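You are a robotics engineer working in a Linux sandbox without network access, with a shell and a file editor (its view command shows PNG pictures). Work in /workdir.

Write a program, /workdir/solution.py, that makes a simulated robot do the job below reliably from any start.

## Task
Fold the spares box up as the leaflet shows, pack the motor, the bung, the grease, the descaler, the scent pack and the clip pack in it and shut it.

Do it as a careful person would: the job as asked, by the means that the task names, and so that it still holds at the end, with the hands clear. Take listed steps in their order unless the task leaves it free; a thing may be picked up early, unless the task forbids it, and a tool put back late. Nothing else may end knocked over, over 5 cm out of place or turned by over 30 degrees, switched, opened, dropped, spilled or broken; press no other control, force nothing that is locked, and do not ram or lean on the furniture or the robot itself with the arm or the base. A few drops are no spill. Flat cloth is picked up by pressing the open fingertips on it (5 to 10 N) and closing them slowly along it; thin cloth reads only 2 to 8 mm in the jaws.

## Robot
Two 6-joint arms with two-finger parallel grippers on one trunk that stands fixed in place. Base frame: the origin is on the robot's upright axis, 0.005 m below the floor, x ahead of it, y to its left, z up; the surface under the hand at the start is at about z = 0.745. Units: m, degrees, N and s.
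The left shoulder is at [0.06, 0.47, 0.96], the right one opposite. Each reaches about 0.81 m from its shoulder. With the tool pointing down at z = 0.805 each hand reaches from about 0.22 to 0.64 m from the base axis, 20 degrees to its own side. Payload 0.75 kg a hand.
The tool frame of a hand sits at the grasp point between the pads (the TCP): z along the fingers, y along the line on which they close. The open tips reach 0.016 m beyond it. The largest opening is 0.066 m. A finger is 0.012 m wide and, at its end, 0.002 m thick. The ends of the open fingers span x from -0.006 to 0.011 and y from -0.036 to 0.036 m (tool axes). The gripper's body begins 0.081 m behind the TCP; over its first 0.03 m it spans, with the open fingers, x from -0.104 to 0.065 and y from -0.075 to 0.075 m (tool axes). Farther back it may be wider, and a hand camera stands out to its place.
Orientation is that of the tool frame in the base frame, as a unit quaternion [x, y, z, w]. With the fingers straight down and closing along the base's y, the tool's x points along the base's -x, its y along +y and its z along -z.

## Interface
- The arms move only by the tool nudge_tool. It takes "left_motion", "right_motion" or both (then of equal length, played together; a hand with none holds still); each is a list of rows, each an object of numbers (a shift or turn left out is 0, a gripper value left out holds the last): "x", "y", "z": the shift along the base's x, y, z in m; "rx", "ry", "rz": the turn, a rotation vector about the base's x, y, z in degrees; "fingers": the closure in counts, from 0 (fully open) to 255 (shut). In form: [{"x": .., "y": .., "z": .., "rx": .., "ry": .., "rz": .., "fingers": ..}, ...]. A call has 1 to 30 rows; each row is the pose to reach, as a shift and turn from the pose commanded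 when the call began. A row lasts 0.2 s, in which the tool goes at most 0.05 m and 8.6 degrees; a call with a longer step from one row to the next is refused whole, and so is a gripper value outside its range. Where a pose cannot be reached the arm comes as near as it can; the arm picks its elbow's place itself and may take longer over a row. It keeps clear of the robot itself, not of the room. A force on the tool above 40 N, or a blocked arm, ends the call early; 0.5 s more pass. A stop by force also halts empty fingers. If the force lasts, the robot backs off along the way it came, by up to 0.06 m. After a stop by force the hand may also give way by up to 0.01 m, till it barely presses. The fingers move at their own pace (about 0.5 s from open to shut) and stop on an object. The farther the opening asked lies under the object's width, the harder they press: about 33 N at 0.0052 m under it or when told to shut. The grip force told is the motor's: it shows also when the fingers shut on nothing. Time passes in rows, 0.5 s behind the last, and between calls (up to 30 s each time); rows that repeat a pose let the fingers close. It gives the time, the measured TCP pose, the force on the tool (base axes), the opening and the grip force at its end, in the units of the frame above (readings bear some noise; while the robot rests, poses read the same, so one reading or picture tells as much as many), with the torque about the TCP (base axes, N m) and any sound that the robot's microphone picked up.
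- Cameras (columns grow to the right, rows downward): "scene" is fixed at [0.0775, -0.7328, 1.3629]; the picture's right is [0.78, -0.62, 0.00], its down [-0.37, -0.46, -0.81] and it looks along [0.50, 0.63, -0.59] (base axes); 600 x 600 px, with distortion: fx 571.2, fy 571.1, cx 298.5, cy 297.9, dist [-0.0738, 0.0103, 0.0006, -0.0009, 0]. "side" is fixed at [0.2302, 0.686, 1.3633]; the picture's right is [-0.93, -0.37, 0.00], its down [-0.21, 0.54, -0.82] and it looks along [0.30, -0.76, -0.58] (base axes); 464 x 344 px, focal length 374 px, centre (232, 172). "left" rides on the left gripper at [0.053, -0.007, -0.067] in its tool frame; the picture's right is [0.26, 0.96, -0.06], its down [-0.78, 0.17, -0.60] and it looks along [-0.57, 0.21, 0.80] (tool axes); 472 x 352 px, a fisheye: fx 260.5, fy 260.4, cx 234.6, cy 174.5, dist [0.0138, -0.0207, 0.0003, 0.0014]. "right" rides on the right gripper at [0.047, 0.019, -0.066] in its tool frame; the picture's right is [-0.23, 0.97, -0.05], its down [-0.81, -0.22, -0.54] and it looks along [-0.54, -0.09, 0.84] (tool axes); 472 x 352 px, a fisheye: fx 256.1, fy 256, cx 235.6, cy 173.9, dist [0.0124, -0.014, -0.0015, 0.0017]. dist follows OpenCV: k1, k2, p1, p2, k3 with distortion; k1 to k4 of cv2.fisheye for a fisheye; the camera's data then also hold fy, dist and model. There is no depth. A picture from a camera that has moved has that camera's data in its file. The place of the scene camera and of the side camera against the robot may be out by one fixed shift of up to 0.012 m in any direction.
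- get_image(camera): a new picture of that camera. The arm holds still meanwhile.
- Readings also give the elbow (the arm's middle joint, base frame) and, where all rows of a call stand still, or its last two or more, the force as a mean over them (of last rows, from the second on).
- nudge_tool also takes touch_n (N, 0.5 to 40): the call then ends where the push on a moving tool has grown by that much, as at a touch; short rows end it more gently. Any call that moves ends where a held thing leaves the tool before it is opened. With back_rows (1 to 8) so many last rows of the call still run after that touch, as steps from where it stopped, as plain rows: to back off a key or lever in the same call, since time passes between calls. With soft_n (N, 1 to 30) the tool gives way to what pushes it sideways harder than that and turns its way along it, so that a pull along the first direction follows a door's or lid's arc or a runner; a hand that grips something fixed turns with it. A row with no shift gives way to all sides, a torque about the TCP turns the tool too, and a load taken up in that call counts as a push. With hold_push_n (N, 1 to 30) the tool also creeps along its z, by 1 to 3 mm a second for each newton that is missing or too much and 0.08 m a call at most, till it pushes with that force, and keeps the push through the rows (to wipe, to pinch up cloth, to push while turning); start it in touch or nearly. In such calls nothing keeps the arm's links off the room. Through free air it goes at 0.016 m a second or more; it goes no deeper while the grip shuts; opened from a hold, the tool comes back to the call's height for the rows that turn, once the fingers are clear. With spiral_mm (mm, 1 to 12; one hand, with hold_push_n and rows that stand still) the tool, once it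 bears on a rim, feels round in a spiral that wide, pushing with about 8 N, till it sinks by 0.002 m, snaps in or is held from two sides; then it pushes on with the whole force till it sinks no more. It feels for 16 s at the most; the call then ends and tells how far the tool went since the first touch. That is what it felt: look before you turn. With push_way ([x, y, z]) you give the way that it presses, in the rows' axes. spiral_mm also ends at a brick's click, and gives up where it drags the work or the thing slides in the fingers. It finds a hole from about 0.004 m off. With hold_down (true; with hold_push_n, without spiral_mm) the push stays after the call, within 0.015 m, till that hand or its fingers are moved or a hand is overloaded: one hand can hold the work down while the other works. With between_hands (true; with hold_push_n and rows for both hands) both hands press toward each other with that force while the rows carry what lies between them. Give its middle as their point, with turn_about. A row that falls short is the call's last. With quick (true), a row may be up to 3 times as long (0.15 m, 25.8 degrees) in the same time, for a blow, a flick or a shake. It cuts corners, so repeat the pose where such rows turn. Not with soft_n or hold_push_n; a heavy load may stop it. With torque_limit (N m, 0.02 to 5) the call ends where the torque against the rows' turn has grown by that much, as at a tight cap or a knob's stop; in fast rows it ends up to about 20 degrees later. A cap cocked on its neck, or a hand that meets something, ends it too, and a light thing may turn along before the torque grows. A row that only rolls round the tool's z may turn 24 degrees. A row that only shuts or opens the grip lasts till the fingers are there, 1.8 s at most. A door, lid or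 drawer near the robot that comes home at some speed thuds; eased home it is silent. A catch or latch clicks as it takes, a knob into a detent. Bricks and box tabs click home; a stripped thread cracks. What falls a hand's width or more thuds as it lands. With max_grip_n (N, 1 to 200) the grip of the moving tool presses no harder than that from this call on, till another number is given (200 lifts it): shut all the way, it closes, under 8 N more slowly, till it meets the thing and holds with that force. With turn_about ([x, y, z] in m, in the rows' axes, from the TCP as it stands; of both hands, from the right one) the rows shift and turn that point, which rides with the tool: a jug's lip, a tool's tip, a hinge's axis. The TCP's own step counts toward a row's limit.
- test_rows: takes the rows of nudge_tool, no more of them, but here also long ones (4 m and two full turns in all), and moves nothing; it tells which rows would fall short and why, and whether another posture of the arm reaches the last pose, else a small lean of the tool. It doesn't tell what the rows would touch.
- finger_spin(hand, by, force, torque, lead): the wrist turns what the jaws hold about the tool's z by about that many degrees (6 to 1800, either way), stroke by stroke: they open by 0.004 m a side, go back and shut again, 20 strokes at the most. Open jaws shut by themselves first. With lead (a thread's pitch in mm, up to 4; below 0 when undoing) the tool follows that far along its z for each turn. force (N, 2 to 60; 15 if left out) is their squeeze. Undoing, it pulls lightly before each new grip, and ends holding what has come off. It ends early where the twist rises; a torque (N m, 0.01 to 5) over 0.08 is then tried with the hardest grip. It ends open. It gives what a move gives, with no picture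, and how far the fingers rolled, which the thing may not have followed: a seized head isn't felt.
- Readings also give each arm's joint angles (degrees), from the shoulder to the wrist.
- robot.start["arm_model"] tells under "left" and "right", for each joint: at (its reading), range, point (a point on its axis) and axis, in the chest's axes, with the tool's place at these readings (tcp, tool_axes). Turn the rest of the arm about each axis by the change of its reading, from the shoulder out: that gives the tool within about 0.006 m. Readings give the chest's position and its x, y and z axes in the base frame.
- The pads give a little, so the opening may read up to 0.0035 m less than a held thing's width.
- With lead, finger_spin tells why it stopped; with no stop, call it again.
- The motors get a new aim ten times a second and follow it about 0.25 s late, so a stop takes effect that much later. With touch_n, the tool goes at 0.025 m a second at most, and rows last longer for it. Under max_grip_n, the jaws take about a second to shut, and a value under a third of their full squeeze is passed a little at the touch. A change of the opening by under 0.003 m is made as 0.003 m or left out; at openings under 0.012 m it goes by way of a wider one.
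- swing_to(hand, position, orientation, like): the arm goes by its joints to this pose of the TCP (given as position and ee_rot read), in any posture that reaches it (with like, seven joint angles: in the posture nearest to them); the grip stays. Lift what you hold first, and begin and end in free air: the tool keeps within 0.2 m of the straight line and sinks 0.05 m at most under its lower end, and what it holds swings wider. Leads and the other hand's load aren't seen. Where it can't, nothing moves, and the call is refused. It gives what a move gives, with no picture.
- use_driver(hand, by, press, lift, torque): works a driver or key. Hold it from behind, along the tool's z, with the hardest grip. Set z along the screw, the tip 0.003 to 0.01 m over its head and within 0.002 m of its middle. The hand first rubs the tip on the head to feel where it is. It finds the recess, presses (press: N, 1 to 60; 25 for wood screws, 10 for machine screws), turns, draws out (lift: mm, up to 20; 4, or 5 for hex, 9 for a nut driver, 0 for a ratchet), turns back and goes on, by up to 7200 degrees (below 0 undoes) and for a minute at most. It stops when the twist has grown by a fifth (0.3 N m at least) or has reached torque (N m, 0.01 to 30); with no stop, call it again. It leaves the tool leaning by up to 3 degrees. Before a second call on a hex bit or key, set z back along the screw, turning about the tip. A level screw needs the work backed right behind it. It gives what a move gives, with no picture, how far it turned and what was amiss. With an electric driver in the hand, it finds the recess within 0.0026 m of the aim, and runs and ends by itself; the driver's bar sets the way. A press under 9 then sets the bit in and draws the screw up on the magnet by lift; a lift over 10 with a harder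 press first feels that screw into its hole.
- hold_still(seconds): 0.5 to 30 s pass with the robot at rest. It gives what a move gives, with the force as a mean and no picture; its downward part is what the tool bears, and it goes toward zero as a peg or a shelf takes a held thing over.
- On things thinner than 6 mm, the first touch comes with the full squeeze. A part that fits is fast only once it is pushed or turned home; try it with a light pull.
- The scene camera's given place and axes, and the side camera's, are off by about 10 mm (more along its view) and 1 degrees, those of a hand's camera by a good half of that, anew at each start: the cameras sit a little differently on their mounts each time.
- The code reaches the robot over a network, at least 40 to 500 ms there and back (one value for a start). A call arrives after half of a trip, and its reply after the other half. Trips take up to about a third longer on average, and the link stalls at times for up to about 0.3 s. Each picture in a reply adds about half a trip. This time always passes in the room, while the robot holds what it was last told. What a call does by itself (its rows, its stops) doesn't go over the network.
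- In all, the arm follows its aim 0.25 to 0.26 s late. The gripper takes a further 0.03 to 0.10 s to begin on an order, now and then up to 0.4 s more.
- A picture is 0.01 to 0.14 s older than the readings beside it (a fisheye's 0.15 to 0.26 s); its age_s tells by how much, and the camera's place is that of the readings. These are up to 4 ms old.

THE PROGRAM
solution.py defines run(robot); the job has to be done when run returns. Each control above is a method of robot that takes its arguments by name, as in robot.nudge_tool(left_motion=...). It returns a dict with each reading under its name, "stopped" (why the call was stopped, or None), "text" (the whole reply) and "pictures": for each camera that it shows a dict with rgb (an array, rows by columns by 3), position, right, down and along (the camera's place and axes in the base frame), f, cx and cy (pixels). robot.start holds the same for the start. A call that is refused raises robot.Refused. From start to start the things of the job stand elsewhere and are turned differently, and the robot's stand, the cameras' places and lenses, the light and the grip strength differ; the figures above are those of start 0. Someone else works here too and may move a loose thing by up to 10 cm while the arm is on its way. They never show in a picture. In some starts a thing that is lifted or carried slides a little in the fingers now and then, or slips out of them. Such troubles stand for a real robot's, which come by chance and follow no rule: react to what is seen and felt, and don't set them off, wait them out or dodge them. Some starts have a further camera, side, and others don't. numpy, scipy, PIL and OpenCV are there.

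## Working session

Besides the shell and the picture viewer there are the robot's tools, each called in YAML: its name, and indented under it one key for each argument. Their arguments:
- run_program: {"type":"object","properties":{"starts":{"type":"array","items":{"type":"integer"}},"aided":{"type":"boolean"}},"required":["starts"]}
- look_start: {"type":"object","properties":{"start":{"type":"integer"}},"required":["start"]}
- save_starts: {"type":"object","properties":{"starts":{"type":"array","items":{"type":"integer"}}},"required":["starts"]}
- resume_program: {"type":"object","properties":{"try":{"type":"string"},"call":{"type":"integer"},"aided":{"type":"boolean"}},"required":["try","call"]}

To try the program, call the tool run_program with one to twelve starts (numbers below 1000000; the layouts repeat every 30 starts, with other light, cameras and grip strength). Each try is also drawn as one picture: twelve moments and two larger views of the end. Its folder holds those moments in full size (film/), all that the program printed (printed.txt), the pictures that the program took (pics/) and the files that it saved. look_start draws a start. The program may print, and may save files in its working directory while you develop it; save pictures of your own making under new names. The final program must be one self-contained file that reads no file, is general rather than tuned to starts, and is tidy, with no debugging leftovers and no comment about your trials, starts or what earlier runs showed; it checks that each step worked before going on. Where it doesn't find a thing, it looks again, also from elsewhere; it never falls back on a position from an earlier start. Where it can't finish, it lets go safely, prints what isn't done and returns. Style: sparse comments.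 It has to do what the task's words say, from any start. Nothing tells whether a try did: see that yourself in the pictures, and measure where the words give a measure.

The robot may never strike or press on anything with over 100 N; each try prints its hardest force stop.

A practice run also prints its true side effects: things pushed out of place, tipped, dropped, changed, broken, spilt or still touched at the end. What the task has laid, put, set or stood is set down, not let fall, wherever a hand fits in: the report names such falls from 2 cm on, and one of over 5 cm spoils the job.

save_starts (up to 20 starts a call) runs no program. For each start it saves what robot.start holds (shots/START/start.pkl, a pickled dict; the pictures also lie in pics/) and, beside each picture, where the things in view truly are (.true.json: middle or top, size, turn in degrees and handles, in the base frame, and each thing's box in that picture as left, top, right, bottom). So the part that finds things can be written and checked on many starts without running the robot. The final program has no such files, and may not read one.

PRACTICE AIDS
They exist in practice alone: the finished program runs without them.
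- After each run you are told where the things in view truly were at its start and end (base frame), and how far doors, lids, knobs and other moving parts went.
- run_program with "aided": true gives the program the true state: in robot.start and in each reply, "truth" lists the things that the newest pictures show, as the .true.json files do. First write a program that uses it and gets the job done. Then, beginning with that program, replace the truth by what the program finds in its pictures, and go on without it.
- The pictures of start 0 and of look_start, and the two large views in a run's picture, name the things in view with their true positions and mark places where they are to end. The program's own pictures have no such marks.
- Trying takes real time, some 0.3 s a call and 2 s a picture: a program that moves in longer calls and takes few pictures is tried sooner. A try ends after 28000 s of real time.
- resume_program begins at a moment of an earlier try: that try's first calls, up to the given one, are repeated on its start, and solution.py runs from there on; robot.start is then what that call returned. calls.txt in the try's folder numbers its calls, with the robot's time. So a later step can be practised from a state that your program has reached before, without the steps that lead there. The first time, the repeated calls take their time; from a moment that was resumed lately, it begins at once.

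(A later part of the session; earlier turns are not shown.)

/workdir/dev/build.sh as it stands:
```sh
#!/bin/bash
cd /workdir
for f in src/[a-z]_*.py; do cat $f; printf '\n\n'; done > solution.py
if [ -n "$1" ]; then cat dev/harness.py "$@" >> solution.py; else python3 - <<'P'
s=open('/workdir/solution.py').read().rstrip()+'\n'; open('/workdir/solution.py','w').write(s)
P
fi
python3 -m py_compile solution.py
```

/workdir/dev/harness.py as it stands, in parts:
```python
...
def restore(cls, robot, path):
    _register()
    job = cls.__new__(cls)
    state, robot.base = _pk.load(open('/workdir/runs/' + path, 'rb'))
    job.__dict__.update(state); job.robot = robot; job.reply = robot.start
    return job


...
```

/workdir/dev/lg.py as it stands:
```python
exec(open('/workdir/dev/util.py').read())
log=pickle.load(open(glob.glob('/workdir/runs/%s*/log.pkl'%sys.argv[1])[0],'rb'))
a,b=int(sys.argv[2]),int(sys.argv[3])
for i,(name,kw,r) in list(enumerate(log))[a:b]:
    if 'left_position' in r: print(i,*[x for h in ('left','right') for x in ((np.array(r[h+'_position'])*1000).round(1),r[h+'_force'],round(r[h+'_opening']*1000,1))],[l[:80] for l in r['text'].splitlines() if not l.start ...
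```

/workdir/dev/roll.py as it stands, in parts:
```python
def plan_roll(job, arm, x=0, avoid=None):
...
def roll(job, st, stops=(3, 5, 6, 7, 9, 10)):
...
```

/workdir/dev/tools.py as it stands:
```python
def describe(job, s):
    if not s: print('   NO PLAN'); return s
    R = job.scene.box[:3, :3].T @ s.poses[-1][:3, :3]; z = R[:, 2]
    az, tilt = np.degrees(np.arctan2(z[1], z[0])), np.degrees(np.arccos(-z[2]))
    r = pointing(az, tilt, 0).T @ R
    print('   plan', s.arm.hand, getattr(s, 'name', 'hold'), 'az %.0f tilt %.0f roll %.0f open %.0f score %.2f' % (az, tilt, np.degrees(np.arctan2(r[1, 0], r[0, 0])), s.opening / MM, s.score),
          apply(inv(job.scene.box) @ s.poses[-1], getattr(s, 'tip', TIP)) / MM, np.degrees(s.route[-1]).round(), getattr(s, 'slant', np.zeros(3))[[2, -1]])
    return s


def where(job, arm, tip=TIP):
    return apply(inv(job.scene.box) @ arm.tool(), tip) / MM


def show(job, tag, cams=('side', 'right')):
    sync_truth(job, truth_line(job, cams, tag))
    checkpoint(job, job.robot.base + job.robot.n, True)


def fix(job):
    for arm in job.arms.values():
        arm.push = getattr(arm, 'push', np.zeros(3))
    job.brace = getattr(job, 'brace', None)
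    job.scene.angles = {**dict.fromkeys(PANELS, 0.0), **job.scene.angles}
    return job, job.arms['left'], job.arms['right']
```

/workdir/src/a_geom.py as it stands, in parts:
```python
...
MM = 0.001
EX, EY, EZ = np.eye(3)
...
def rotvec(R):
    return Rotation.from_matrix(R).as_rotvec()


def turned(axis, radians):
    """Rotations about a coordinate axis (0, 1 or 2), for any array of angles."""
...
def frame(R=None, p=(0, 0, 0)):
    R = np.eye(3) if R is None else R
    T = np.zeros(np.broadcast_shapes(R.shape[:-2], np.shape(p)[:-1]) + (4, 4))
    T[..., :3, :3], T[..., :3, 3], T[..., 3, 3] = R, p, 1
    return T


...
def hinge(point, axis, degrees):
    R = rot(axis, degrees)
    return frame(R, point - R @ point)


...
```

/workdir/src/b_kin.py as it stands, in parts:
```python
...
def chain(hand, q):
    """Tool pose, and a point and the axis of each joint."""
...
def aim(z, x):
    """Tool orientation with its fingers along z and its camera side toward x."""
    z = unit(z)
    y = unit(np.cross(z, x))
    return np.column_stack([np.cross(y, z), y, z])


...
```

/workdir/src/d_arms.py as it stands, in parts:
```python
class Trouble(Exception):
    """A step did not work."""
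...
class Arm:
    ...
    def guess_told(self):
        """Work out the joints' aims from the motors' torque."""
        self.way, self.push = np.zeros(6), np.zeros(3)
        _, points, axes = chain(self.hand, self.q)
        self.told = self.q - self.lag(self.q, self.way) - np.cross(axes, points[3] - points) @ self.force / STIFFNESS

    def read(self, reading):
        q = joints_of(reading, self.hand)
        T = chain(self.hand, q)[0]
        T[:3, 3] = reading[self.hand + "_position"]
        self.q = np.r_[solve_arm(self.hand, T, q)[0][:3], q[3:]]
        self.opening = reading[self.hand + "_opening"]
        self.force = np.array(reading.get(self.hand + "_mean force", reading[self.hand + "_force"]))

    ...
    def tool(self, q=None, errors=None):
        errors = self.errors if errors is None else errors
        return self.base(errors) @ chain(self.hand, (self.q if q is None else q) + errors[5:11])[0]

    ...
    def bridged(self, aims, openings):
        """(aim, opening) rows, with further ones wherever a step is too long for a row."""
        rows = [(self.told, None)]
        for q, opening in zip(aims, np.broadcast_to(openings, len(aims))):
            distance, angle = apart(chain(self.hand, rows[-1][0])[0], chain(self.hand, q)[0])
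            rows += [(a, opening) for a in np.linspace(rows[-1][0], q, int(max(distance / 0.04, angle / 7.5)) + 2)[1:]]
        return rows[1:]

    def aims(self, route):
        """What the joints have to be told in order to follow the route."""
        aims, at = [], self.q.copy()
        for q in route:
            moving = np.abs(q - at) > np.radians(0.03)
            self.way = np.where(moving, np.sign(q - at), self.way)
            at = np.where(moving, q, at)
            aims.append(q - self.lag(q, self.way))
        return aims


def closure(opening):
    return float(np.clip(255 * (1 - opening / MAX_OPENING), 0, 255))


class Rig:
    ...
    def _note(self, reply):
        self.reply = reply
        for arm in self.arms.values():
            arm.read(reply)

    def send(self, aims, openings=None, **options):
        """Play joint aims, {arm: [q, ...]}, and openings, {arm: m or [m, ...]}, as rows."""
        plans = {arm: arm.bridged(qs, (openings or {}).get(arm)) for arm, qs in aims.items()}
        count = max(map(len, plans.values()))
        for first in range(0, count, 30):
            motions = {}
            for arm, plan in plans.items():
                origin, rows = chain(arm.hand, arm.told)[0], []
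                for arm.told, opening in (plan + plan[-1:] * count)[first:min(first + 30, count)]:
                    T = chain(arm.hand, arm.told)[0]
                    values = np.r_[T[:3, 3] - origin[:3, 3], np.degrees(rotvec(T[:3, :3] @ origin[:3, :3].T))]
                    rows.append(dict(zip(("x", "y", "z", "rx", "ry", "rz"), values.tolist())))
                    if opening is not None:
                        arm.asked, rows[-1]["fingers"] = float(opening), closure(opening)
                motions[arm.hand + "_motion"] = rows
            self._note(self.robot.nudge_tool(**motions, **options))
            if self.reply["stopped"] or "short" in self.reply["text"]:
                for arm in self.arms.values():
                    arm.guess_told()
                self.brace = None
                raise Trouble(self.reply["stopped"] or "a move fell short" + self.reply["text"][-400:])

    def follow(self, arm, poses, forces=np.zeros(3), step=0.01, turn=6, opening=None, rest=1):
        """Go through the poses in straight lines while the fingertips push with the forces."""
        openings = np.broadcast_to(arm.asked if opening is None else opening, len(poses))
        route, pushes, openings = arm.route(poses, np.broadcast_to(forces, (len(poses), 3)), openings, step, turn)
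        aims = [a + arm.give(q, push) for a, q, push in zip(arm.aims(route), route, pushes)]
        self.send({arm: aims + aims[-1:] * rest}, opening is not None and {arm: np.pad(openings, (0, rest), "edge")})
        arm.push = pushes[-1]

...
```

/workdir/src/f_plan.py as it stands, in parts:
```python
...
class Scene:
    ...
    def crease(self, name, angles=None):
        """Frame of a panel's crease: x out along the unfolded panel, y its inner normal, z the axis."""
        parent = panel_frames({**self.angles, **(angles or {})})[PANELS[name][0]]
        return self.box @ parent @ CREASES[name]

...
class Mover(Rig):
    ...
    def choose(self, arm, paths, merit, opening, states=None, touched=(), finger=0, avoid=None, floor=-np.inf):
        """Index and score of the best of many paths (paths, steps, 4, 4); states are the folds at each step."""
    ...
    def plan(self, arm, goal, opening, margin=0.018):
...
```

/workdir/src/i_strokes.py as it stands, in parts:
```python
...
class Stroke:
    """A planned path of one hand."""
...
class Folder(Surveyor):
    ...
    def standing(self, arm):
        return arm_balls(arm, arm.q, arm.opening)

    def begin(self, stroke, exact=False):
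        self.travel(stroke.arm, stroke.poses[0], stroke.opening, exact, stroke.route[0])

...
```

```bash
cd /workdir && cat src/e_blank.py src/g_survey.py; ls runs/026_start21 runs/026_start21/pics; tail -40 runs/026_start21/printed.txt
```

```text
NOMINAL_TABLE = 0.743
ERROR_SPREAD = np.r_[[5 * MM, 5 * MM, 1.5 * MM], np.radians([0.5, 0.5, 1.5, 0.8, 0.8, 3, 3, 3]),
                     [4 * MM] * 3, np.radians([0.3] * 3)]


def smooth(picture, sigma=0.8):
    return cv2.GaussianBlur(picture.rgb.astype(np.float32), (0, 0), sigma)


def redness(rgb):
    return np.log((rgb[..., 0] + 8) / (rgb[..., 1] + 8))


def dark_parts(rgb):
    """The robot's own black parts, a little enlarged."""
    kernel = np.ones((7, 7), np.uint8)
    return cv2.dilate(cv2.morphologyEx((rgb.max(2) < 45).astype(np.uint8), cv2.MORPH_OPEN, kernel), kernel)


def card_threshold(rgb):
    """The redness that parts the card from the table."""
    values = np.clip(redness(rgb)[rgb.max(2) > 50] * 160 + 128, 0, 255).astype(np.uint8)
    level = cv2.threshold(values.reshape(1, -1), 0, 255, cv2.THRESH_OTSU)[0]
    return float(np.clip((level - 128) / 160, -0.15, 0.2))


def spot_blank(picture, level=NOMINAL_TABLE, cell=5 * MM):
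    """Rough pose of the flat blank in one picture, and a score for it."""
    rgb = smooth(picture)
    limit = card_threshold(rgb)
    xs, ys = np.arange(-0.1, 1.0, cell), np.arange(-0.7, 0.7, cell)
    grid = np.stack([*np.meshgrid(xs, ys), np.full((len(ys), len(xs)), level)], -1)
    card = (redness(rgb) > limit) & (rgb[..., 0] > 1.08 * rgb[..., 2])
    vote = (np.where(card, 1, np.where(redness(rgb) < limit, -1, -0.5)) * (dark_parts(rgb) == 0)).astype(np.float32)
    top = sample(vote, picture.project(grid)) * (apply(inv(picture.pose), grid)[..., 2] > 0.05)
    half = int(0.37 / cell)
    shape = np.zeros((2 * half + 1,) * 2, np.uint8)
    for panel in PANELS.values():
        cv2.fillPoly(shape, [np.round(panel[3] / cell + half).astype(np.int32)], 1)
    band = np.ones((9, 9), np.uint8)
    template = (2.0 * shape - cv2.dilate(shape, band) - 0.7 * cv2.erode(shape, band)).astype(np.float32)
    best = (-1, None)
    for yaw in range(-180, 180, 4):
        rotated = cv2.warpAffine(template, cv2.getRotationMatrix2D((half, half), -yaw, 1), template.shape)
        _, score, _, (i, j) = cv2.minMaxLoc(cv2.matchTemplate(top.astype(np.float32), rotated, cv2.TM_CCORR))
        if score > best[0]:
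            best = score, frame(rot(EZ, yaw), [xs[i + half], ys[j + half], level])
    return best[1], best[0] / np.abs(template).sum()


def image_normals(picture, points, normals, tangents, pose):
    uv = picture.project(points, pose)
    along = unit(picture.project(points + tangents * MM, pose) - uv)
    across = np.column_stack([along[:, 1], -along[:, 0]])
    return uv, across * np.sign(((picture.project(points + normals * MM, pose) - uv) * across).sum(1))[:, None]


def peaks(scores, allowed, offsets):
    """Per row the strongest allowed peak: its place and its height."""
    rows = np.arange(len(scores))
    crest = np.zeros_like(allowed)
    crest[:, 1:-1] = (scores[:, 1:-1] >= scores[:, :-2]) & (scores[:, 1:-1] > scores[:, 2:])
    rated = np.where(allowed & crest, scores, 0)
    k = np.clip(rated.argmax(1), 1, scores.shape[1] - 2)
    a, b, c = scores[rows, k - 1], scores[rows, k], scores[rows, k + 1]
    shift = np.clip(0.5 * (a - c) / np.minimum(a - 2 * b + c, -1e-6), -1, 1)
    return offsets[k] + shift * (offsets[1] - offsets[0]), rated[rows, k]


def fit_blank(picture, view, reach=30):
    """Camera pose in the frame of the flat blank and its weight matrix, or None."""
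    points, normals = OUTLINE
    rgb = smooth(picture)
    red, limit = redness(rgb), card_threshold(rgb)
    strength, dark = rgb @ np.float32([1, -0.7, 0]), dark_parts(rgb).astype(np.float32)
    for span in [r for r in (45, 30, 20, 12, 7, 4, 3) if r <= reach]:
        uv, across = image_normals(picture, points, normals, np.cross(normals, EZ), view)
        offsets = np.arange(-span - 3, span + 3.01, 0.5)
        lines = uv[:, None] + across[:, None] * offsets[:, None]
        profile, colour = sample(strength, lines), sample(red, lines)
        allowed = ((colour[:, :-12] > limit) & (colour[:, 12:] < colour[:, :-12] - 0.1)
                   & (sample(dark, lines)[:, 6:-6] < 0.5) & picture.inside(lines[:, 6:-6], 5))
        shift, height = peaks(profile[:, 4:-8] - profile[:, 8:-4], allowed, offsets[6:-6])
        found = height > 6
        if found.sum() < 40:
            return None
        seen = (uv + across * shift[:, None])[found]
        fit = least_squares(lambda x: ((picture.project(points[found], view @ twist(x)) - seen) * across[found]).sum(1),
                            np.zeros(6), loss="cauchy", f_scale=max(0.5, span / 6), x_scale=[MM] * 3 + [0.004] * 3,
                            max_nfev=15)
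        view = view @ twist(fit.x)
    close = np.abs(fit.fun) < 1
    expected = (picture.inside(uv, 5) & (sample(dark, uv) < 0.5)).sum()
    if close.sum() < max(60, 0.55 * expected):
        return None
    spread = 0.7 ** 2 * np.linalg.inv(fit.jac[close].T @ fit.jac[close]) + np.diag([0.25 * MM] * 3 + [0.001] * 3) ** 2
    return view, np.linalg.cholesky(np.linalg.inv(spread)).T


def calibrate(arms, box, sightings):
    """Fit the arms' errors and the blank's pose to (picture, view, weight) sightings."""
    size = len(ERROR_SPREAD)

    def placed(x):
        return box @ frame(rot(EZ, x[-1]), x[-4:-1] * 0.01)

    def misses(x):
        errors = {arm: x[i * size:(i + 1) * size] * ERROR_SPREAD for i, arm in enumerate(arms)}
        lenses = {arm: arm.lens(errors[arm]) for arm in arms}
        bases = {arm: inv(placed(x)) @ arm.base(errors[arm]) for arm in arms}
        rows = []
        for picture, view, weight in sightings:
            arm = picture.arm
            D = inv(view) @ bases[arm] @ chain(arm.hand, picture.q + errors[arm][5:11])[0] @ lenses[arm]
            rows.append(weight @ np.r_[D[:3, 3], (D[[2, 0, 1], [1, 2, 0]] - D[[1, 2, 0], [2, 0, 1]]) / 2])
        return np.array(rows)

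    x = np.concatenate([arm.errors / ERROR_SPREAD for arm in arms] + [np.zeros(4)])
    trust = np.ones((len(sightings), 1))
    for turn in range(5):
        now = misses(x)
        if turn > 1:
            trust = 1 / np.sqrt(1 + (now ** 2).mean(1, keepdims=True) / 6)
        slopes = np.array([((misses(x + 1e-4 * e) - now) * trust).ravel() / 1e-4 for e in np.eye(len(x))]).T
        x = x - np.linalg.lstsq(np.vstack([slopes, np.eye(len(x))[:-4]]), np.r_[(now * trust).ravel(), x[:-4]],
                                rcond=None)[0]
    for i, arm in enumerate(arms):
        arm.errors = x[i * size:(i + 1) * size] * ERROR_SPREAD
    return placed(x), np.sqrt((misses(x) ** 2).mean(1))
def bearing(arm, point):
    d = point - arm.shoulder
    return np.degrees(np.arctan2(d[1], d[0]))


class Surveyor(Mover):
    """Finds the blank and uses it to calibrate the arms."""

    def find_blank(self):
        pictures = [Picture(data) for data in self.robot.start["pictures"].values()]
        spots = sorted(((*spot_blank(p), p) for p in pictures), key=lambda s: -s[1])
        for box, _, picture in spots:
            if fit_blank(picture, inv(box) @ picture.pose, 20):
                self.scene.box = box
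                return
        raise Trouble("the flat box was not found")

    def calibration_views(self, arm, count):
        """Varied postures from which the hand camera sees much of the blank's outline."""
        lens, options = Picture(self.robot.start["pictures"][arm.hand]), []
        outline = apply(self.scene.box, OUTLINE[0])
        for _ in range(4000):
            target = apply(self.scene.box, [0, 0.06, 0]) + self.random.normal(0, [0.04, 0.07, 0])
            R = pointing(bearing(arm, target) + self.random.uniform(-80, 80), self.random.uniform(0, 55),
                         self.random.uniform(-180, 180))
            sight = R @ unit([-0.72, 0, 0.7])
            if sight[2] > -0.5:
                continue
            T = frame(R, target + sight * self.random.uniform(0.17, 0.3) / sight[2] - R @ arm.mount[:3, 3])
            q, spare = arm.solve(T)
            if posture_margin(q, spare) < 0.4 or abs(q[3]) > 1.5 or T[0, 3] > 0.48 or T[2, 3] < self.scene.table + 0.1:
                continue
            uv = lens.project(outline, T @ arm.mount)
            if (lens.inside(uv, 15) & ((uv[:, 1] < 140) | (abs(uv[:, 0] - lens.c[0]) < 80))).sum() < 140:
                continue
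            if self.clearance(arm, [q], MAX_OPENING)[0] > 0.05:
                options.append(q)
            if len(options) >= 80:
                break
        options, scale = np.array(options), np.array([2, 2, 2, 1, 1.5, 0.6])
        chosen = [options[np.argmax([arm.tool(q)[2, 3] - arm.tool(q)[2, 2] * 0.2 for q in options])]]
        while len(chosen) < count:
            chosen.append(options[np.min([np.linalg.norm((options - q) * scale, axis=1) for q in chosen], 0).argmax()])
        views = [chosen.pop(0)]
        while chosen:
            views.append(chosen.pop(int(np.argmin([np.abs(q - views[-1]).max() for q in chosen]))))
        return views

    def calibrate_arms(self):
        sightings = []
        arms = list(self.arms.values())
        for arm in arms:
            self.swing(arm, frame(aim(-EZ, -EX), [0.33, SIDE[arm.hand] * 0.4, 1.0]))
        for arm in arms:
            own = 0
            for q in self.calibration_views(arm, 11):
                self.travel(arm, arm.tool(q), MAX_OPENING)
                picture = self.look(arm)
                fit = fit_blank(picture, inv(self.scene.box) @ picture.pose, 20) if own else None
                fit = fit or fit_blank(picture, inv(spot_blank(picture)[0]) @ picture.pose)
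                fit = fit or fit_blank(picture, inv(self.scene.box) @ picture.pose, 45)
                if fit:
                    sightings.append((picture, *fit))
                    own += 1
                    if own in (1, 3, 6):
                        self.scene.box = calibrate(arms, self.scene.box, sightings)[0]
            self.park(arm)
        self.scene.box, misses = calibrate(arms, self.scene.box, sightings)
        self.scene.table = self.scene.box[2, 3] - HALF_CARD * MM
        print("calibration", misses)
runs/026_start21:
calls.txt
ck_142.pkl
ck_147.pkl
ck_159.pkl
ck_164.pkl
ck_180.pkl
ck_183.pkl
ck_187.pkl
ck_189.pkl
ck_191.pkl
ck_193.pkl
ck_195.pkl
film
film.png
log.pkl
pics
printed.txt
solution.py

runs/026_start21/pics:
175_right.json
175_right.png
181_side.json
181_side.png
182_right.json
182_right.png
186_side.json
186_side.png
187_right.json
187_right.png
200_side.json
200_side.png
201_right.json
201_right.png
205_side.json
205_side.png
207_right.json
207_right.png
215_side.json
215_side.png
216_right.json
216_right.png
223_side.json
223_side.png
224_right.json
224_right.png
226_side.json
226_side.png
227_right.json
227_right.png
232_right.json
232_right.png
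234_right.json
234_right.png
236_right.json
236_right.png
238_right.json
238_right.png
240_right.json
240_right.png
   plan right ('front ear', -1) az 85 tilt 20 roll -30 open 66 score -0.19 [-61.4 -46.1  26.4] [ 51.  39.  87.  19.  37. -75.] [0.2 0.1]
sweep ('front ear', -1) 141 [-0.5  0.5 -0.2]
ear #147 box (([-0.4,5.6,1.4]),1,0) Iwall=1 LFear=73 RBear=-1 RFear=72 Rside=75
   plan right hold az 107 tilt 40 roll 120 open 0 score -0.88 [ -3.9 -28.5   5.1] [40. 49. 83. 58. 44. 14.] [0. 0.]
   plan left ('back ear', 1) az -93 tilt 30 roll -15 open 66 score -0.18 [64.4 42.1 24.1] [-41.  45.  78. -32.  45.  66.] [0.2 0.1]
sweep ('back ear', 1) 146 [ 0.6 -0.4 -0.2]
ear #159 box (([-0.4,5.6,1.4]),1,0) LFear=73 Lside=69 RBear=76 RFear=72 Rside=73
   plan left ('back ear', -1) az -81 tilt 20 roll 30 open 66 score -0.36 [-66.8  42.5  27.3] [-51.  38.  89. -14.  39.  78.] [0.3 0.1]
sweep ('back ear', -1) 149 [-0.6 -0.4 -0.2]
ear #164 box (([-0.4,5.6,1.4]),1,0) LBear=77 LFear=73 RBear=76 RFear=72 Rside=73
   plan right roll az -90 tilt 0 roll -90 open 60 score -0.17 [ -3.  -78.4  16. ] [49. 47. 72.  2. 60. 50.] [0. 0.]
   plan left ('side', -1) az -73 tilt 26 roll -162 open 40 score -0.39 [-95.5  10.9  27.4] [ -58.   33.  103.  -18.   22. -123.] [0. 0.]
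lifted #173 box (([1.6,5.6,13.4]),1,6) Iwall=1 LBear=77 LFear=73 Lside=83 RBear=76
   plan right front az 80 tilt 60 roll -90 open 66 score -0.77 [-50.  -82.9  90. ] [ 42.  21. 123. -61. -38. -53.] [0.3 0. ]
up #180 box (([0.6,6.6,1.4]),1,0) Fwall=86 Iwall=6 LBear=77 LFear=89 Lside=82 RFear=88 Wtop=7
free #183 box (([-0.4,5.6,1.4]),1,0) Fwall=44 Iwall=1 LBear=77 LFear=78 Lside=82 RFear=72 Wtop=1
   plan right roll az -90 tilt 0 roll -90 open 60 score -0.25 [ -3.  -78.4  16. ] [49. 47. 71.  2. 60. 50.] [0. 0.]
(90, 0, 28, 60)[-1.3  1.9  0.4] 59.8 0N #187 box (([-0.4,4.6,1.4]),1,0) Fwall=89 Iwall=3 LBear=77 LFear=89 Lside=81 RFear=89 Wtop=4
(90, 60, 22, 60)[-1.8  0.4  0.7] 59.8 0N #189 box (([-0.4,5.6,1.4]),1,0) Fwall=93 Iwall=13 LBear=77 LFear=114 Lside=81 RFear=105 Wtop=37
(90, 90, 18, 56)[-1.2  0.8  3.5] 56.2 0N #191 box (([-0.4,5.6,1.4]),1,0) Fwall=93 Iwall=14 LBear=77 LFear=112 Lside=81 RFear=112 Rside=81 Wtop=61
(90, 110, 8, 47)[-0.2  2.3 12.6] 48.2 0N #193 box (([-0.4,6.6,1.4]),1,0) Fwall=93 Iwall=36 LBear=77 LFear=112 Lside=82 RFear=112 Rside=82 Wtop=51
(90, 150, 0, 29)[ 0.   9.8 29.7] 37.8 22N #195 box (([-0.4,6.6,1.4]),1,0) Fwall=92 Iwall=61 LBear=77 LFear=109 Lside=83 RFear=108 Rside=83 Wtop=36
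Traceback (most recent call last):
  File "solution.py", line 1198, in run
    experiment(r)
    ~~~~~~~~~~^^^
  File "solution.py", line 1344, in experiment
    roll(job, describe(job, plan_roll(job, R, 0, job.standing(L))))
    ~~~~^^^^^^^^^^^^^^^^^^^^^^^^^^^^^^^^^^^^^^^^^^^^^^^^^^^^^^^^^^^
  File "solution.py", line 1305, in roll
    job.follow(st.arm, st.poses[k0:k + 1], st.forces[k0:k + 1], step=0.005, opening=st.openings[k0:k + 1]); k0 = k + 1
    ~~~~~~~~~~^^^^^^^^^^^^^^^^^^^^^^^^^^^^^^^^^^^^^^^^^^^^^^^^^^^^^^^^^^^^^^^^^^^^^^^^^^^^^^^^^^^^^^^^^^^^
  File "solution.py", line 470, in follow
    self.send({arm: aims + aims[-1:] * rest}, opening is not None and {arm: np.pad(openings, (0, rest), "edge")})
    ~~~~~~~~~^^^^^^^^^^^^^^^^^^^^^^^^^^^^^^^^^^^^^^^^^^^^^^^^^^^^^^^^^^^^^^^^^^^^^^^^^^^^^^^^^^^^^^^^^^^^^^^^^^^^
  File "solution.py", line 463, in send
    raise Trouble(self.reply["stopped"] or "a move fell short" + self.reply["text"][-400:])
devstate.Trouble: stopped in row 9 (right hand): the force on the tool passed its limit at 44 N (the readings are from after the stop); the commanded pose is now the measured one

real time 211
```

View /workdir/runs/026_start21/film.png

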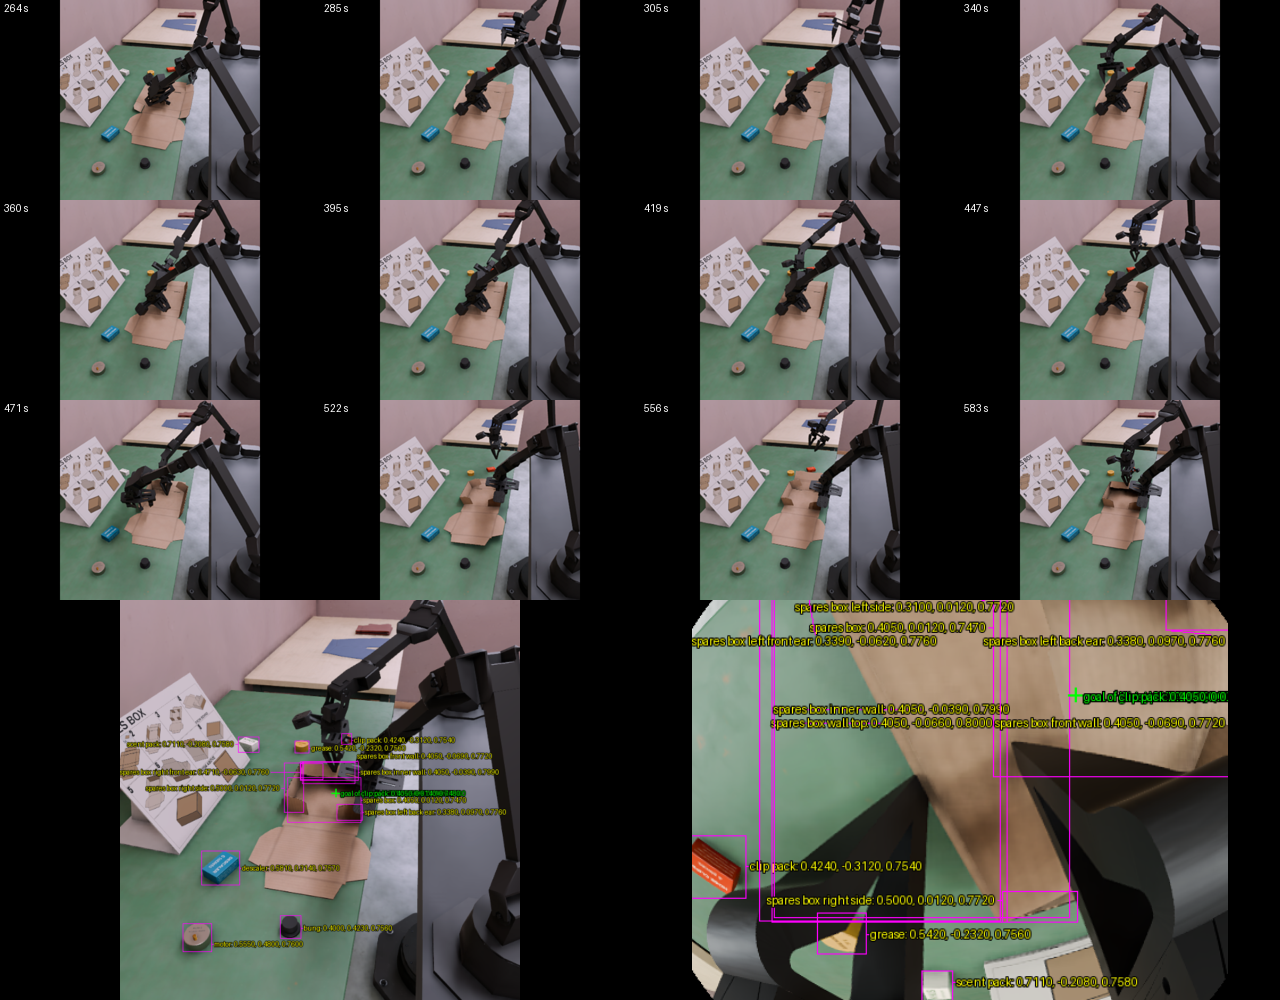

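```bash
cd /workdir && cat > dev/e15.py <<'E'
def experiment(robot):
    job, L, R = fix(restore(Folder, robot, '026_start21/ck_183.pkl'))
    H = job.scene.crease(('side', -1))
    job.follow(L, [hinge(H[:3, 3], H[:3, 2], 11) @ L.tool()], -4 * EZ, step=0.003)
    show(job, 'upright')
    roll(job, describe(job, plan_roll(job, R, 10, job.standing(L))), (3, 5, 6, 7, 8, 9, 10))
E
dev/build.sh dev/tools.py dev/roll.py dev/e15.py && python3 dev/dry.py 026_start21 183 | tail -20
```

```text
upright #185 box None 
   plan right roll az -90 tilt 0 roll -90 open 60 score -0.51 [  7.  -78.4  16. ] [49. 48. 69.  2. 61. 49.] [0. 0.]
  !! posture right -0.57 [ 24.2  30.6 113.6  72.4  36.9 -34.1]
(90, 0, 28, 60)[-0.1 -0.1 -0.1] 60.0 0N #186 box None 
(90, 60, 22, 60)[-0.1 -0.1 -0.1] 60.0 0N #187 box None 
(90, 90, 18, 56)[-0.1 -0.1 -0.1] 56.0 0N #188 box None 
(90, 110, 8, 47)[-0.1 -0.1 -0.1] 47.0 0N #189 box None 
(90, 130, 0, 39)[-0.1 -0.1 -0.1] 39.0 0N #190 box None 
(90, 150, 0, 29)[-0. -0. -0.] 29.0 0N #191 box None 
(90, 165, 0, 20)[-0. -0.  0.] 20.0 0N #192 box None 
shut 0.0 #193 box None 
[]
free #195 box None 
real time 0
```

resume_program:
  try: "026_start21"
  call: 183
  aided: true

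```text
start 21: the program ran to its end; ended at 585 s after 16 calls; force stops 0; side effects: spares front is still touched; spares inner is still touched; spares left side is still touched; picture: runs/027_start21/film.png
truly, at the start (base frame, m): spares box middle [0.398, 0.012, 0.747], turned -2.0 degrees; motor middle [0.555, 0.48, 0.76], turned 17.0 degrees; spares box inside top [0.398, 0.013, 0.748], turned -2.0 degrees; bung middle [0.4, 0.423, 0.756], turned 64.0 degrees; grease middle [0.532, -0.232, 0.756], turned 166.0 degrees; descaler middle [0.581, 0.314, 0.757], turned 69.0 degrees; scent pack middle [0.711, -0.208, 0.758], turned 161.0 degrees; clip pack middle [0.424, -0.312, 0.754], turned -153.0 degrees; spares box wall top middle [0.392, -0.124, 0.747], turned to -0.0 degrees (shut 90.0, open 0.0); spares box front wall middle [0.393, -0.096, 0.747], turned to -0.0 degrees (shut 90.0, open 0.0); spares box left front ear middle [0.277, -0.091, 0.747], turned to -0.0 degrees (shut 90.0, open 0.0); spares box inner wall middle [0.391, -0.153, 0.747], turned to -0.0 degrees (shut 90.0, open 0.0); spares box left side middle [0.28, 0.016, 0.747], turned to -0.0 degrees (shut 90.0, open 0.0); spares box left back ear middle [0.285, 0.123, 0.747], turned to 0.0 degrees (shut 90.0, open 0.0); spares box left lid wing middle [0.299, 0.228, 0.747], turned to 0.0 degrees (shut 90.0, open 0.0); spares box right front ear middle [0.51, -0.1, 0.747], turned to -0.0 degrees (shut 90.0, open 0.0)
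truly, at the end (base frame, m): spares box middle [0.405, 0.012, 0.747], turned -1.0 degrees; motor middle [0.555, 0.48, 0.76], turned 17.0 degrees; spares box inside top [0.405, 0.013, 0.748], turned -1.0 degrees; bung middle [0.4, 0.423, 0.756], turned 64.0 degrees; grease middle [0.542, -0.232, 0.756], turned 173.0 degrees; descaler middle [0.581, 0.314, 0.757], turned 69.0 degrees; scent pack middle [0.711, -0.208, 0.758], turned 161.0 degrees; clip pack middle [0.424, -0.312, 0.754], turned -153.0 degrees; spares box inner wall middle [0.405, -0.05, 0.78], turned to 72.9 degrees (shut 90.0, open 0.0); spares box wall top middle [0.405, -0.068, 0.799], turned to 71.7 degrees (shut 90.0, open 0.0); spares box front wall middle [0.404, -0.071, 0.772], turned to 87.9 degrees (shut 90.0, open 0.0); spares box left side middle [0.315, 0.013, 0.773], turned to 91.6 degrees (shut 90.0, open 0.0); spares box right front ear middle [0.468, -0.068, 0.774], turned to 89.6 degrees (shut 90.0, open 0.0); spares box left back ear middle [0.343, 0.097, 0.772], turned to 77.3 degrees (shut 90.0, open 0.0); spares box left front ear middle [0.343, -0.066, 0.771], turned to 89.6 degrees (shut 90.0, open 0.0); spares box right side middle [0.498, 0.011, 0.772], turned to 87.5 degrees (shut 90.0, open 0.0)
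truly, parts that move: spares box wall top turns from 90 (shut) to 0 (open) degrees: -0 at the start, -0 to 71.7 on the way, 71.7 at the end; spares box front wall turns from 90 (shut) to 0 (open) degrees: -0 at the start, -0 to 90.6 on the way, 87.9 at the end; spares box left front ear turns from 90 (shut) to 0 (open) degrees: -0 at the start, -0 to 139.3 on the way, 89.6 at the end; spares box inner wall turns from 90 (shut) to 0 (open) degrees: -0 at the start, -0 to 72.9 on the way, 72.9 at the end; spares box left side turns from 90 (shut) to 0 (open) degrees: -0 at the start, -0 to 92 on the way, 91.6 at the end; spares box left back ear turns from 90 (shut) to 0 (open) degrees: 0 at the start, -1.2 to 147.6 on the way, 77.3 at the end; spares box left lid wing turns from 90 (shut) to 0 (open) degrees: 0 at the start, 0 to 0 on the way, 0 at the end; spares box right front ear turns from 90 (shut) to 0 (open) degrees: -0 at the start, -0 to 139.1 on the way, 89.6 at the end
upright #186 box (([-0.4,4.6,1.4]),1,0) Fwall=43 Iwall=1 LBear=77 LFear=88 Lside=92 RFear=72 Wtop=1
   plan right roll az -90 tilt 0 roll -90 open 60 score -0.47 [  7.  -78.4  16. ] [48. 48. 69.  2. 61. 49.] [0. 0.]
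(90, 0, 28, 60)[-1.9  0.8 -0.2] 59.8 0N #190 box (([-0.4,5.6,1.4]),1,0) Fwall=88 Iwall=3 LBear=77 LFear=90 Lside=92 RFear=89 Wtop=4
(90, 60, 22, 60)[-0.2 -0.1  0.4] 59.8 0N #192 box (([0.6,7.6,1.4]),2,0) Fwall=91 Iwall=13 LBear=77 LFear=90 Lside=92 RFear=102 Wtop=41
(90, 90, 18, 56)[-0.   0.3  3.7] 56.5 0N #194 box (([-0.4,5.6,1.4]),1,0) Fwall=90 Iwall=13 LBear=77 LFear=90 Lside=92 RFear=108 Rside=82 Wtop=65
(90, 110, 8, 47)[0.1 2.3 5.6] 46.8 0N #196 box (([-0.4,5.6,1.4]),1,0) Fwall=90 Iwall=31 LBear=77 LFear=90 Lside=92 RFear=107 Rside=88 Wtop=68
(90, 130, 0, 39)[-0.1  4.1  5.4] 38.5 0N #198 box (([-0.4,5.6,1.4]),1,0) Fwall=90 Iwall=51 LBear=77 LFear=90 Lside=92 RFear=93 Rside=87 Wtop=70
Traceback (most recent call last):
  File "solution.py", line 1198, in run
    experiment(r)
    ~~~~~~~~~~^^^
  File "solution.py", line 1318, in experiment
    roll(job, describe(job, plan_roll(job, R, 10, job.standing(L))), (3, 5, 6, 7, 8, 9, 10))
    ~~~~^^^^^^^^^^^^^^^^^^^^^^^^^^^^^^^^^^^^^^^^^^^^^^^^^^^^^^^^^^^^^^^^^^^^^^^^^^^^^^^^^^^^
  File "solution.py", line 1305, in roll
    job.follow(st.arm, st.poses[k0:k + 1], st.forces[k0:k + 1], step=0.005, opening=st.openings[k0:k + 1]); k0 = k + 1
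    ~~~~~~~~~~^^^^^^^^^^^^^^^^^^^^^^^^^^^^^^^^^^^^^^^^^^^^^^^^^^^^^^^^^^^^^^^^^^^^^^^^^^^^^^^^^^^^^^^^^^^^
  File "solution.py", line 470, in follow
    self.send({arm: aims + aims[-1:] * rest}, opening is not None and {arm: np.pad(openings, (0, rest), "edge")})
    ~~~~~~~~~^^^^^^^^^^^^^^^^^^^^^^^^^^^^^^^^^^^^^^^^^^^^^^^^^^^^^^^^^^^^^^^^^^^^^^^^^^^^^^^^^^^^^^^^^^^^^^^^^^^^
  File "solution.py", line 463, in send
    raise Trouble(self.reply["stopped"] or "a move fell short" + self.reply["text"][-400:])
devstate.Trouble: stopped in row 5 (right hand): the held thing left the tool; the commanded pose is now the measured one

real time 53
```

```bash
cd /workdir && python3 - <<'E'
import re
s=open('src/d_arms.py').read()
a=s.index('    def send(self'); b=s.index('    def follow(self')
new='''    def send(self, aims, openings=None, carrying=False, **options):
        """Play joint aims, {arm: [q, ...]}, and openings, {arm: m or [m, ...]}, as rows."""
        plans = {arm: arm.bridged(qs, (openings or {}).get(arm)) for arm, qs in aims.items()}
        stops = 0
        while plans:
            count = min(30, max(map(len, plans.values())))
            motions = {arm.hand + "_motion": arm.rows((plan + plan[-1:] * count)[:count]) for arm, plan in plans.items()}
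            self._note(self.robot.nudge_tool(**motions, **options))
            why = self.reply["stopped"] or "short" in self.reply["text"] and "a move fell short"
            if not why:
                plans = {arm: plan[count:] for arm, plan in plans.items() if plan[count:]}
                continue
            row, stops = re.search(r"row (\\d+)", why), stops + 1
            left = {arm: plans.get(arm, [])[int(row[1]) - 1 if row else count:] or [(arm.told, None)] for arm in self.arms.values()}
            for arm in self.arms.values():
                arm.guess_told()
            if carrying or stops > 5 or "left the tool" not in why:
                self.brace = None
                raise Trouble(why)
            plans = {arm: arm.bridged(*zip(*plan)) for arm, plan in left.items()}

'''
s=s[:a]+new+s[b:]
s=s.replace('''    def aims(self, route):''','''    def rows(self, plan):
        origin, rows = chain(self.hand, self.told)[0], []
        for self.told, opening in plan:
            T = chain(self.hand, self.told)[0]
            values = np.r_[T[:3, 3] - origin[:3, 3], np.degrees(rotvec(T[:3, :3] @ origin[:3, :3].T))]
            rows.append(dict(zip(("x", "y", "z", "rx", "ry", "rz"), values.tolist())))
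            if opening is not None:
                self.asked, rows[-1]["fingers"] = float(opening), closure(opening)
        return rows

    def aims(self, route):''')
open('src/d_arms.py','w').write(s)
s=open('src/a_geom.py').read()
open('src/a_geom.py','w').write('import re\n\n'+s)
E
python3 dev/lg.py 027 14 17 | cut -c1-1500 | tail -30
cat > dev/e16.py <<'E'
def experiment(robot):
    job, L, R = fix(restore(Folder, robot, '027_start21/ck_198.pkl'))
    keep = dict(job.scene.angles); job.scene.angles.update(front=43, rim=0, inner=0)
    st = plan_roll(job, R, 10)
    job.scene.angles = keep
    k0 = 9
    for k in (9, 10, 11):
        job.follow(st.arm, st.poses[k0:k + 1], st.forces[k0:k + 1], step=0.005, opening=st.openings[k0:k + 1]); k0 = k + 1
        show(job, str(st.keys[k]) + str((st.arm.tool() - st.poses[k])[:3, 3] / MM) + ' %.1f %.0fN' % (st.arm.opening / MM, job.reply.get(st.arm.hand + '_gripper_force', 0)), (st.arm.hand,))
    job.follow(st.arm, st.poses[-1:], st.forces[-1:], step=0.002, opening=0, rest=4)
    show(job, 'shut %.1f' % (st.arm.opening / MM), (st.arm.hand, 'left'))
    job.follow(st.arm, st.poses[-1:], opening=0.03, rest=3)
    job.follow(st.arm, [frame(None, EZ * 0.06) @ st.poses[-1]])
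    show(job, 'free', ('side', 'right', 'left'))
    print([(i, l) for i, (n, kw, r) in enumerate(job.robot.log) for l in r.get('text', '').splitlines() if 'sound' in l or 'click' in l or 'stop' in l])
E
dev/build.sh dev/tools.py dev/roll.py dev/e16.py
```

```text
14 [311.8  34.  782.5] [-3.8, 5.0, 7.2] 2.2 [410.7 -47.7 802.7] [-5.4, -8.8, 7.2] 38.5 
16 [312.1  34.1 782.5] [1.6, -1.9, -1.0] 2.2 [411.5 -53.1 790.3] [2.8, 4.6, 1.4] 38.5 ['stopped in row 5 (right hand): the held thing left the tool; the commanded pose ']
```

resume_program:
  try: "027_start21"
  call: 198
  aided: true

```text
start 21: the program ran to its end; ended at 603 s after 15 calls; force stops 0; side effects: spares left side is still touched; picture: runs/028_start21/film.png
truly, at the start (base frame, m): spares box middle [0.398, 0.012, 0.747], turned -2.0 degrees; motor middle [0.555, 0.48, 0.76], turned 17.0 degrees; spares box inside top [0.398, 0.013, 0.748], turned -2.0 degrees; bung middle [0.4, 0.423, 0.756], turned 64.0 degrees; grease middle [0.532, -0.232, 0.756], turned 166.0 degrees; descaler middle [0.581, 0.314, 0.757], turned 69.0 degrees; scent pack middle [0.711, -0.208, 0.758], turned 161.0 degrees; clip pack middle [0.424, -0.312, 0.754], turned -153.0 degrees; spares box wall top middle [0.392, -0.124, 0.747], turned to -0.0 degrees (shut 90.0, open 0.0); spares box front wall middle [0.393, -0.096, 0.747], turned to -0.0 degrees (shut 90.0, open 0.0); spares box left front ear middle [0.277, -0.091, 0.747], turned to -0.0 degrees (shut 90.0, open 0.0); spares box inner wall middle [0.391, -0.153, 0.747], turned to -0.0 degrees (shut 90.0, open 0.0); spares box left side middle [0.28, 0.016, 0.747], turned to -0.0 degrees (shut 90.0, open 0.0); spares box left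 back ear middle [0.285, 0.123, 0.747], turned to 0.0 degrees (shut 90.0, open 0.0); spares box left lid wing middle [0.299, 0.228, 0.747], turned to 0.0 degrees (shut 90.0, open 0.0); spares box right front ear middle [0.51, -0.1, 0.747], turned to -0.0 degrees (shut 90.0, open 0.0)
truly, at the end (base frame, m): spares box middle [0.406, 0.009, 0.747], turned -2.0 degrees; motor middle [0.555, 0.48, 0.76], turned 17.0 degrees; spares box inside top [0.406, 0.011, 0.748], turned -2.0 degrees; bung middle [0.4, 0.423, 0.756], turned 64.0 degrees; grease middle [0.542, -0.232, 0.756], turned 173.0 degrees; descaler middle [0.581, 0.314, 0.757], turned 69.0 degrees; scent pack middle [0.711, -0.208, 0.758], turned 161.0 degrees; clip pack middle [0.424, -0.312, 0.754], turned -153.0 degrees; spares box left side middle [0.316, 0.012, 0.772], turned to 92.0 degrees (shut 90.0, open 0.0); spares box inner wall middle [0.404, -0.08, 0.804], turned to 63.1 degrees (shut 90.0, open 0.0); spares box wall top middle [0.403, -0.104, 0.79], turned to 41.7 degrees (shut 90.0, open 0.0); spares box left back ear middle [0.346, 0.096, 0.771], turned to 77.3 degrees (shut 90.0, open 0.0); spares box front wall middle [0.403, -0.088, 0.767], turned to 51.6 degrees (shut 90.0, open 0.0); spares box right front ear middle [0.471, -0.076, 0.777], turned to 79.8 degrees (shut 90.0, open 0.0); spares box left front ear middle [0.343, -0.067, 0.771], turned to 89.3 degrees (shut 90.0, open 0.0); spares box right side middle [0.502, 0.007, 0.772], turned to 80.3 degrees (shut 90.0, open 0.0)
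truly, parts that move: spares box wall top turns from 90 (shut) to 0 (open) degrees: -0 at the start, -0 to 73.4 on the way, 41.7 at the end; spares box front wall turns from 90 (shut) to 0 (open) degrees: -0 at the start, -0 to 90.6 on the way, 51.6 at the end; spares box left front ear turns from 90 (shut) to 0 (open) degrees: -0 at the start, -0 to 90.1 on the way, 89.3 at the end; spares box inner wall turns from 90 (shut) to 0 (open) degrees: -0 at the start, -0 to 110.1 on the way, 63.1 at the end; spares box left side turns from 90 (shut) to 0 (open) degrees: -0 at the start, -0 to 92 on the way, 92 at the end; spares box left back ear turns from 90 (shut) to 0 (open) degrees: 0 at the start, 0 to 77.3 on the way, 77.3 at the end; spares box left lid wing turns from 90 (shut) to 0 (open) degrees: 0 at the start, 0 to 0 on the way, 0 at the end; spares box right front ear turns from 90 (shut) to 0 (open) degrees: -0 at the start, -0 to 108.3 on the way, 79.8 at the end
(90, 150, 0, 29)[-0.8 -1.5 -1.9] 28.8 1N #201 box (([0.6,5.6,1.4]),1,0) Fwall=88 Iwall=81 LBear=77 LFear=90 Lside=92 RFear=89 Rside=88 Wtop=72
(90, 165, 0, 20)[ 0.5 -0.2  0.2] 19.4 4N #203 box (([-0.4,5.6,1.4]),1,0) Fwall=89 Iwall=92 LBear=77 LFear=90 Lside=92 RFear=90 Rside=88 Wtop=73
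(90, 180, 0, 10)[0.9 0.8 2.6] 10.8 8N #205 box (([-0.4,5.6,1.4]),1,0) Fwall=90 Iwall=108 LBear=77 LFear=90 Lside=92 RFear=90 Rside=88 Wtop=70
shut 8.3 #208 box (([-0.4,4.6,1.4]),0,0) Fwall=90 Iwall=110 LBear=77 LFear=90 Lside=92 RFear=90 Rside=88 Wtop=70
free #213 box (([-0.4,3.6,1.4]),0,0) Fwall=52 Iwall=63 LBear=77 LFear=89 Lside=92 RFear=80 Rside=80 Wtop=42
[(1, 'stopped in row 5 (right hand): the held thing left the tool; the commanded pose is now the measured one')]
real time 32
```

```bash
cd /workdir && cat > dev/roll.py <<'E'
def plan_roll(job, arm, x=0, avoid=None):
    H = job.scene.crease('front'); a0 = job.scene.angles['front']
    way = lambda a: turned(2, np.radians(a))
    # front, rim, inner, contact radius, hand tilt, opening
    keys = [(a0 - 12, 0, 0, 30, 40, 60), (a0, 0, 0, 28, 38, 60), (70, 0, 0, 24, 33, 60), (90, 0, 0, 20, 28, 60), (90, 25, 10, 20, 25, 60), (90, 55, 12, 20, 22, 58), (90, 80, 14, 20, 18, 48),
            (90, 88, 27, 20, 8, 35), (90, 88, 47, 21, 0, 27), (90, 88, 67, 22, 0, 20), (90, 89, 80, 26, 0, 15), (90, 90, 88, 31, 0, 11), (90, 90, 90, 40, 0, 9)]
    best = None
    for side in (-1, 1):
        poses = []
        for a, r, i, d, t, w in keys:
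            tip = (way(a) @ [51, 0, 0] + way(a + r) @ [6.6, 0, 0] + way(a + r + i) @ [d, -1.6 - 2 * (r + i < 100), 0] + [0, 0, -x]) * MM
            z, c = way(-90 - t)[:, 0], way(180 - t)[:, 0]
            poses.append(H @ frame(aim(z, side * EZ), tip - c * w / 2 * MM - z * 16 * MM))
        states = [{'front': max(a, a0), 'rim': r, 'inner': i} for a, r, i, *_ in keys]
        w = np.array([k[5] for k in keys]) * MM
        i, score = job.choose(arm, np.array([poses]), np.zeros(1), w, states, ('front', 'rim', 'inner', ('front ear', 1), ('front ear', -1)), 0, avoid)
        if i is not None and (not best or score > best.score):
            F = [H[:3, :3] @ (way(a + min(r + i, 85))[:, 1] * (0 if a <= a0 else 1.8 if r == 0 else 5.5 if i < 60 else 3)) for a, r, i, *_ in keys]
            best = Stroke(arm, np.array(poses), w[0], score, name='roll', states=states, openings=w, forces=np.array(F), keys=keys)
    return best


def sounds(job):
    print([(i, l) for i, (n, kw, r) in enumerate(job.robot.log) for l in r.get('text', '').splitlines() if 'sound' in l or 'click' in l or 'stop' in l])


def roll(job, st, stops=(3, 5, 6, 7, 9, 10), k0=0):
    if not k0:
        job.begin(st); k0 = 1
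    for k in stops:
        job.follow(st.arm, st.poses[k0:k + 1], st.forces[k0:k + 1], step=0.004, opening=st.openings[k0:k + 1]); k0 = k + 1
        show(job, str(st.keys[k]) + str((st.arm.tool() - st.poses[k])[:3, 3] / MM) + ' %.1f %.0fN' % (st.arm.opening / MM, job.reply.get(st.arm.hand + '_gripper_force', 0)), (st.arm.hand,))
    job.follow(st.arm, st.poses[-1:], st.forces[-1:], step=0.002, opening=0, rest=4)
    show(job, 'shut %.1f' % (st.arm.opening / MM), (st.arm.hand,))
    job.follow(st.arm, st.poses[-1:], opening=0.03, rest=3)
    job.follow(st.arm, [frame(None, EZ * 0.06) @ st.poses[-1]])
    show(job, 'free')
    sounds(job)
E
cat > dev/e16.py <<'E'
def experiment(robot):
    job, L, R = fix(restore(Folder, robot, '027_start21/ck_186.pkl'))
    roll(job, describe(job, plan_roll(job, R, 10, job.standing(L))), (3, 5, 6, 7, 8, 9, 11, 12))
E
dev/build.sh dev/tools.py dev/roll.py dev/e16.py && python3 dev/dry.py 027_start21 186 | tail -20
```

```text
   plan right roll az -90 tilt 0 roll -90 open 60 score -0.19 [  7.  -77.9  12. ] [49. 49. 69.  2. 61. 49.] [0. 0.]
  !! posture right -0.56 [ 24.6  31.6 113.2  73.3  36.5 -35. ]
(90, 0, 0, 20, 28, 60)[-0.1 -0.1 -0.1] 60.0 0N #187 box None 
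(90, 55, 12, 20, 22, 58)[-0.1 -0.1 -0.1] 58.0 0N #188 box None 
(90, 80, 14, 20, 18, 48)[-0.1 -0.1 -0.1] 48.0 0N #189 box None 
(90, 88, 27, 20, 8, 35)[-0.1 -0.1 -0.1] 35.0 0N #190 box None 
(90, 88, 47, 21, 0, 27)[-0.1 -0.1 -0.1] 27.0 0N #191 box None 
(90, 88, 67, 22, 0, 20)[-0. -0. -0.] 20.0 0N #192 box None 
(90, 90, 88, 31, 0, 11)[-0. -0. -0.] 11.0 0N #193 box None 
(90, 90, 90, 40, 0, 9)[-0. -0. -0.] 9.0 0N #194 box None 
shut 0.0 #195 box None 
free #197 box None 
[]
real time 0
```

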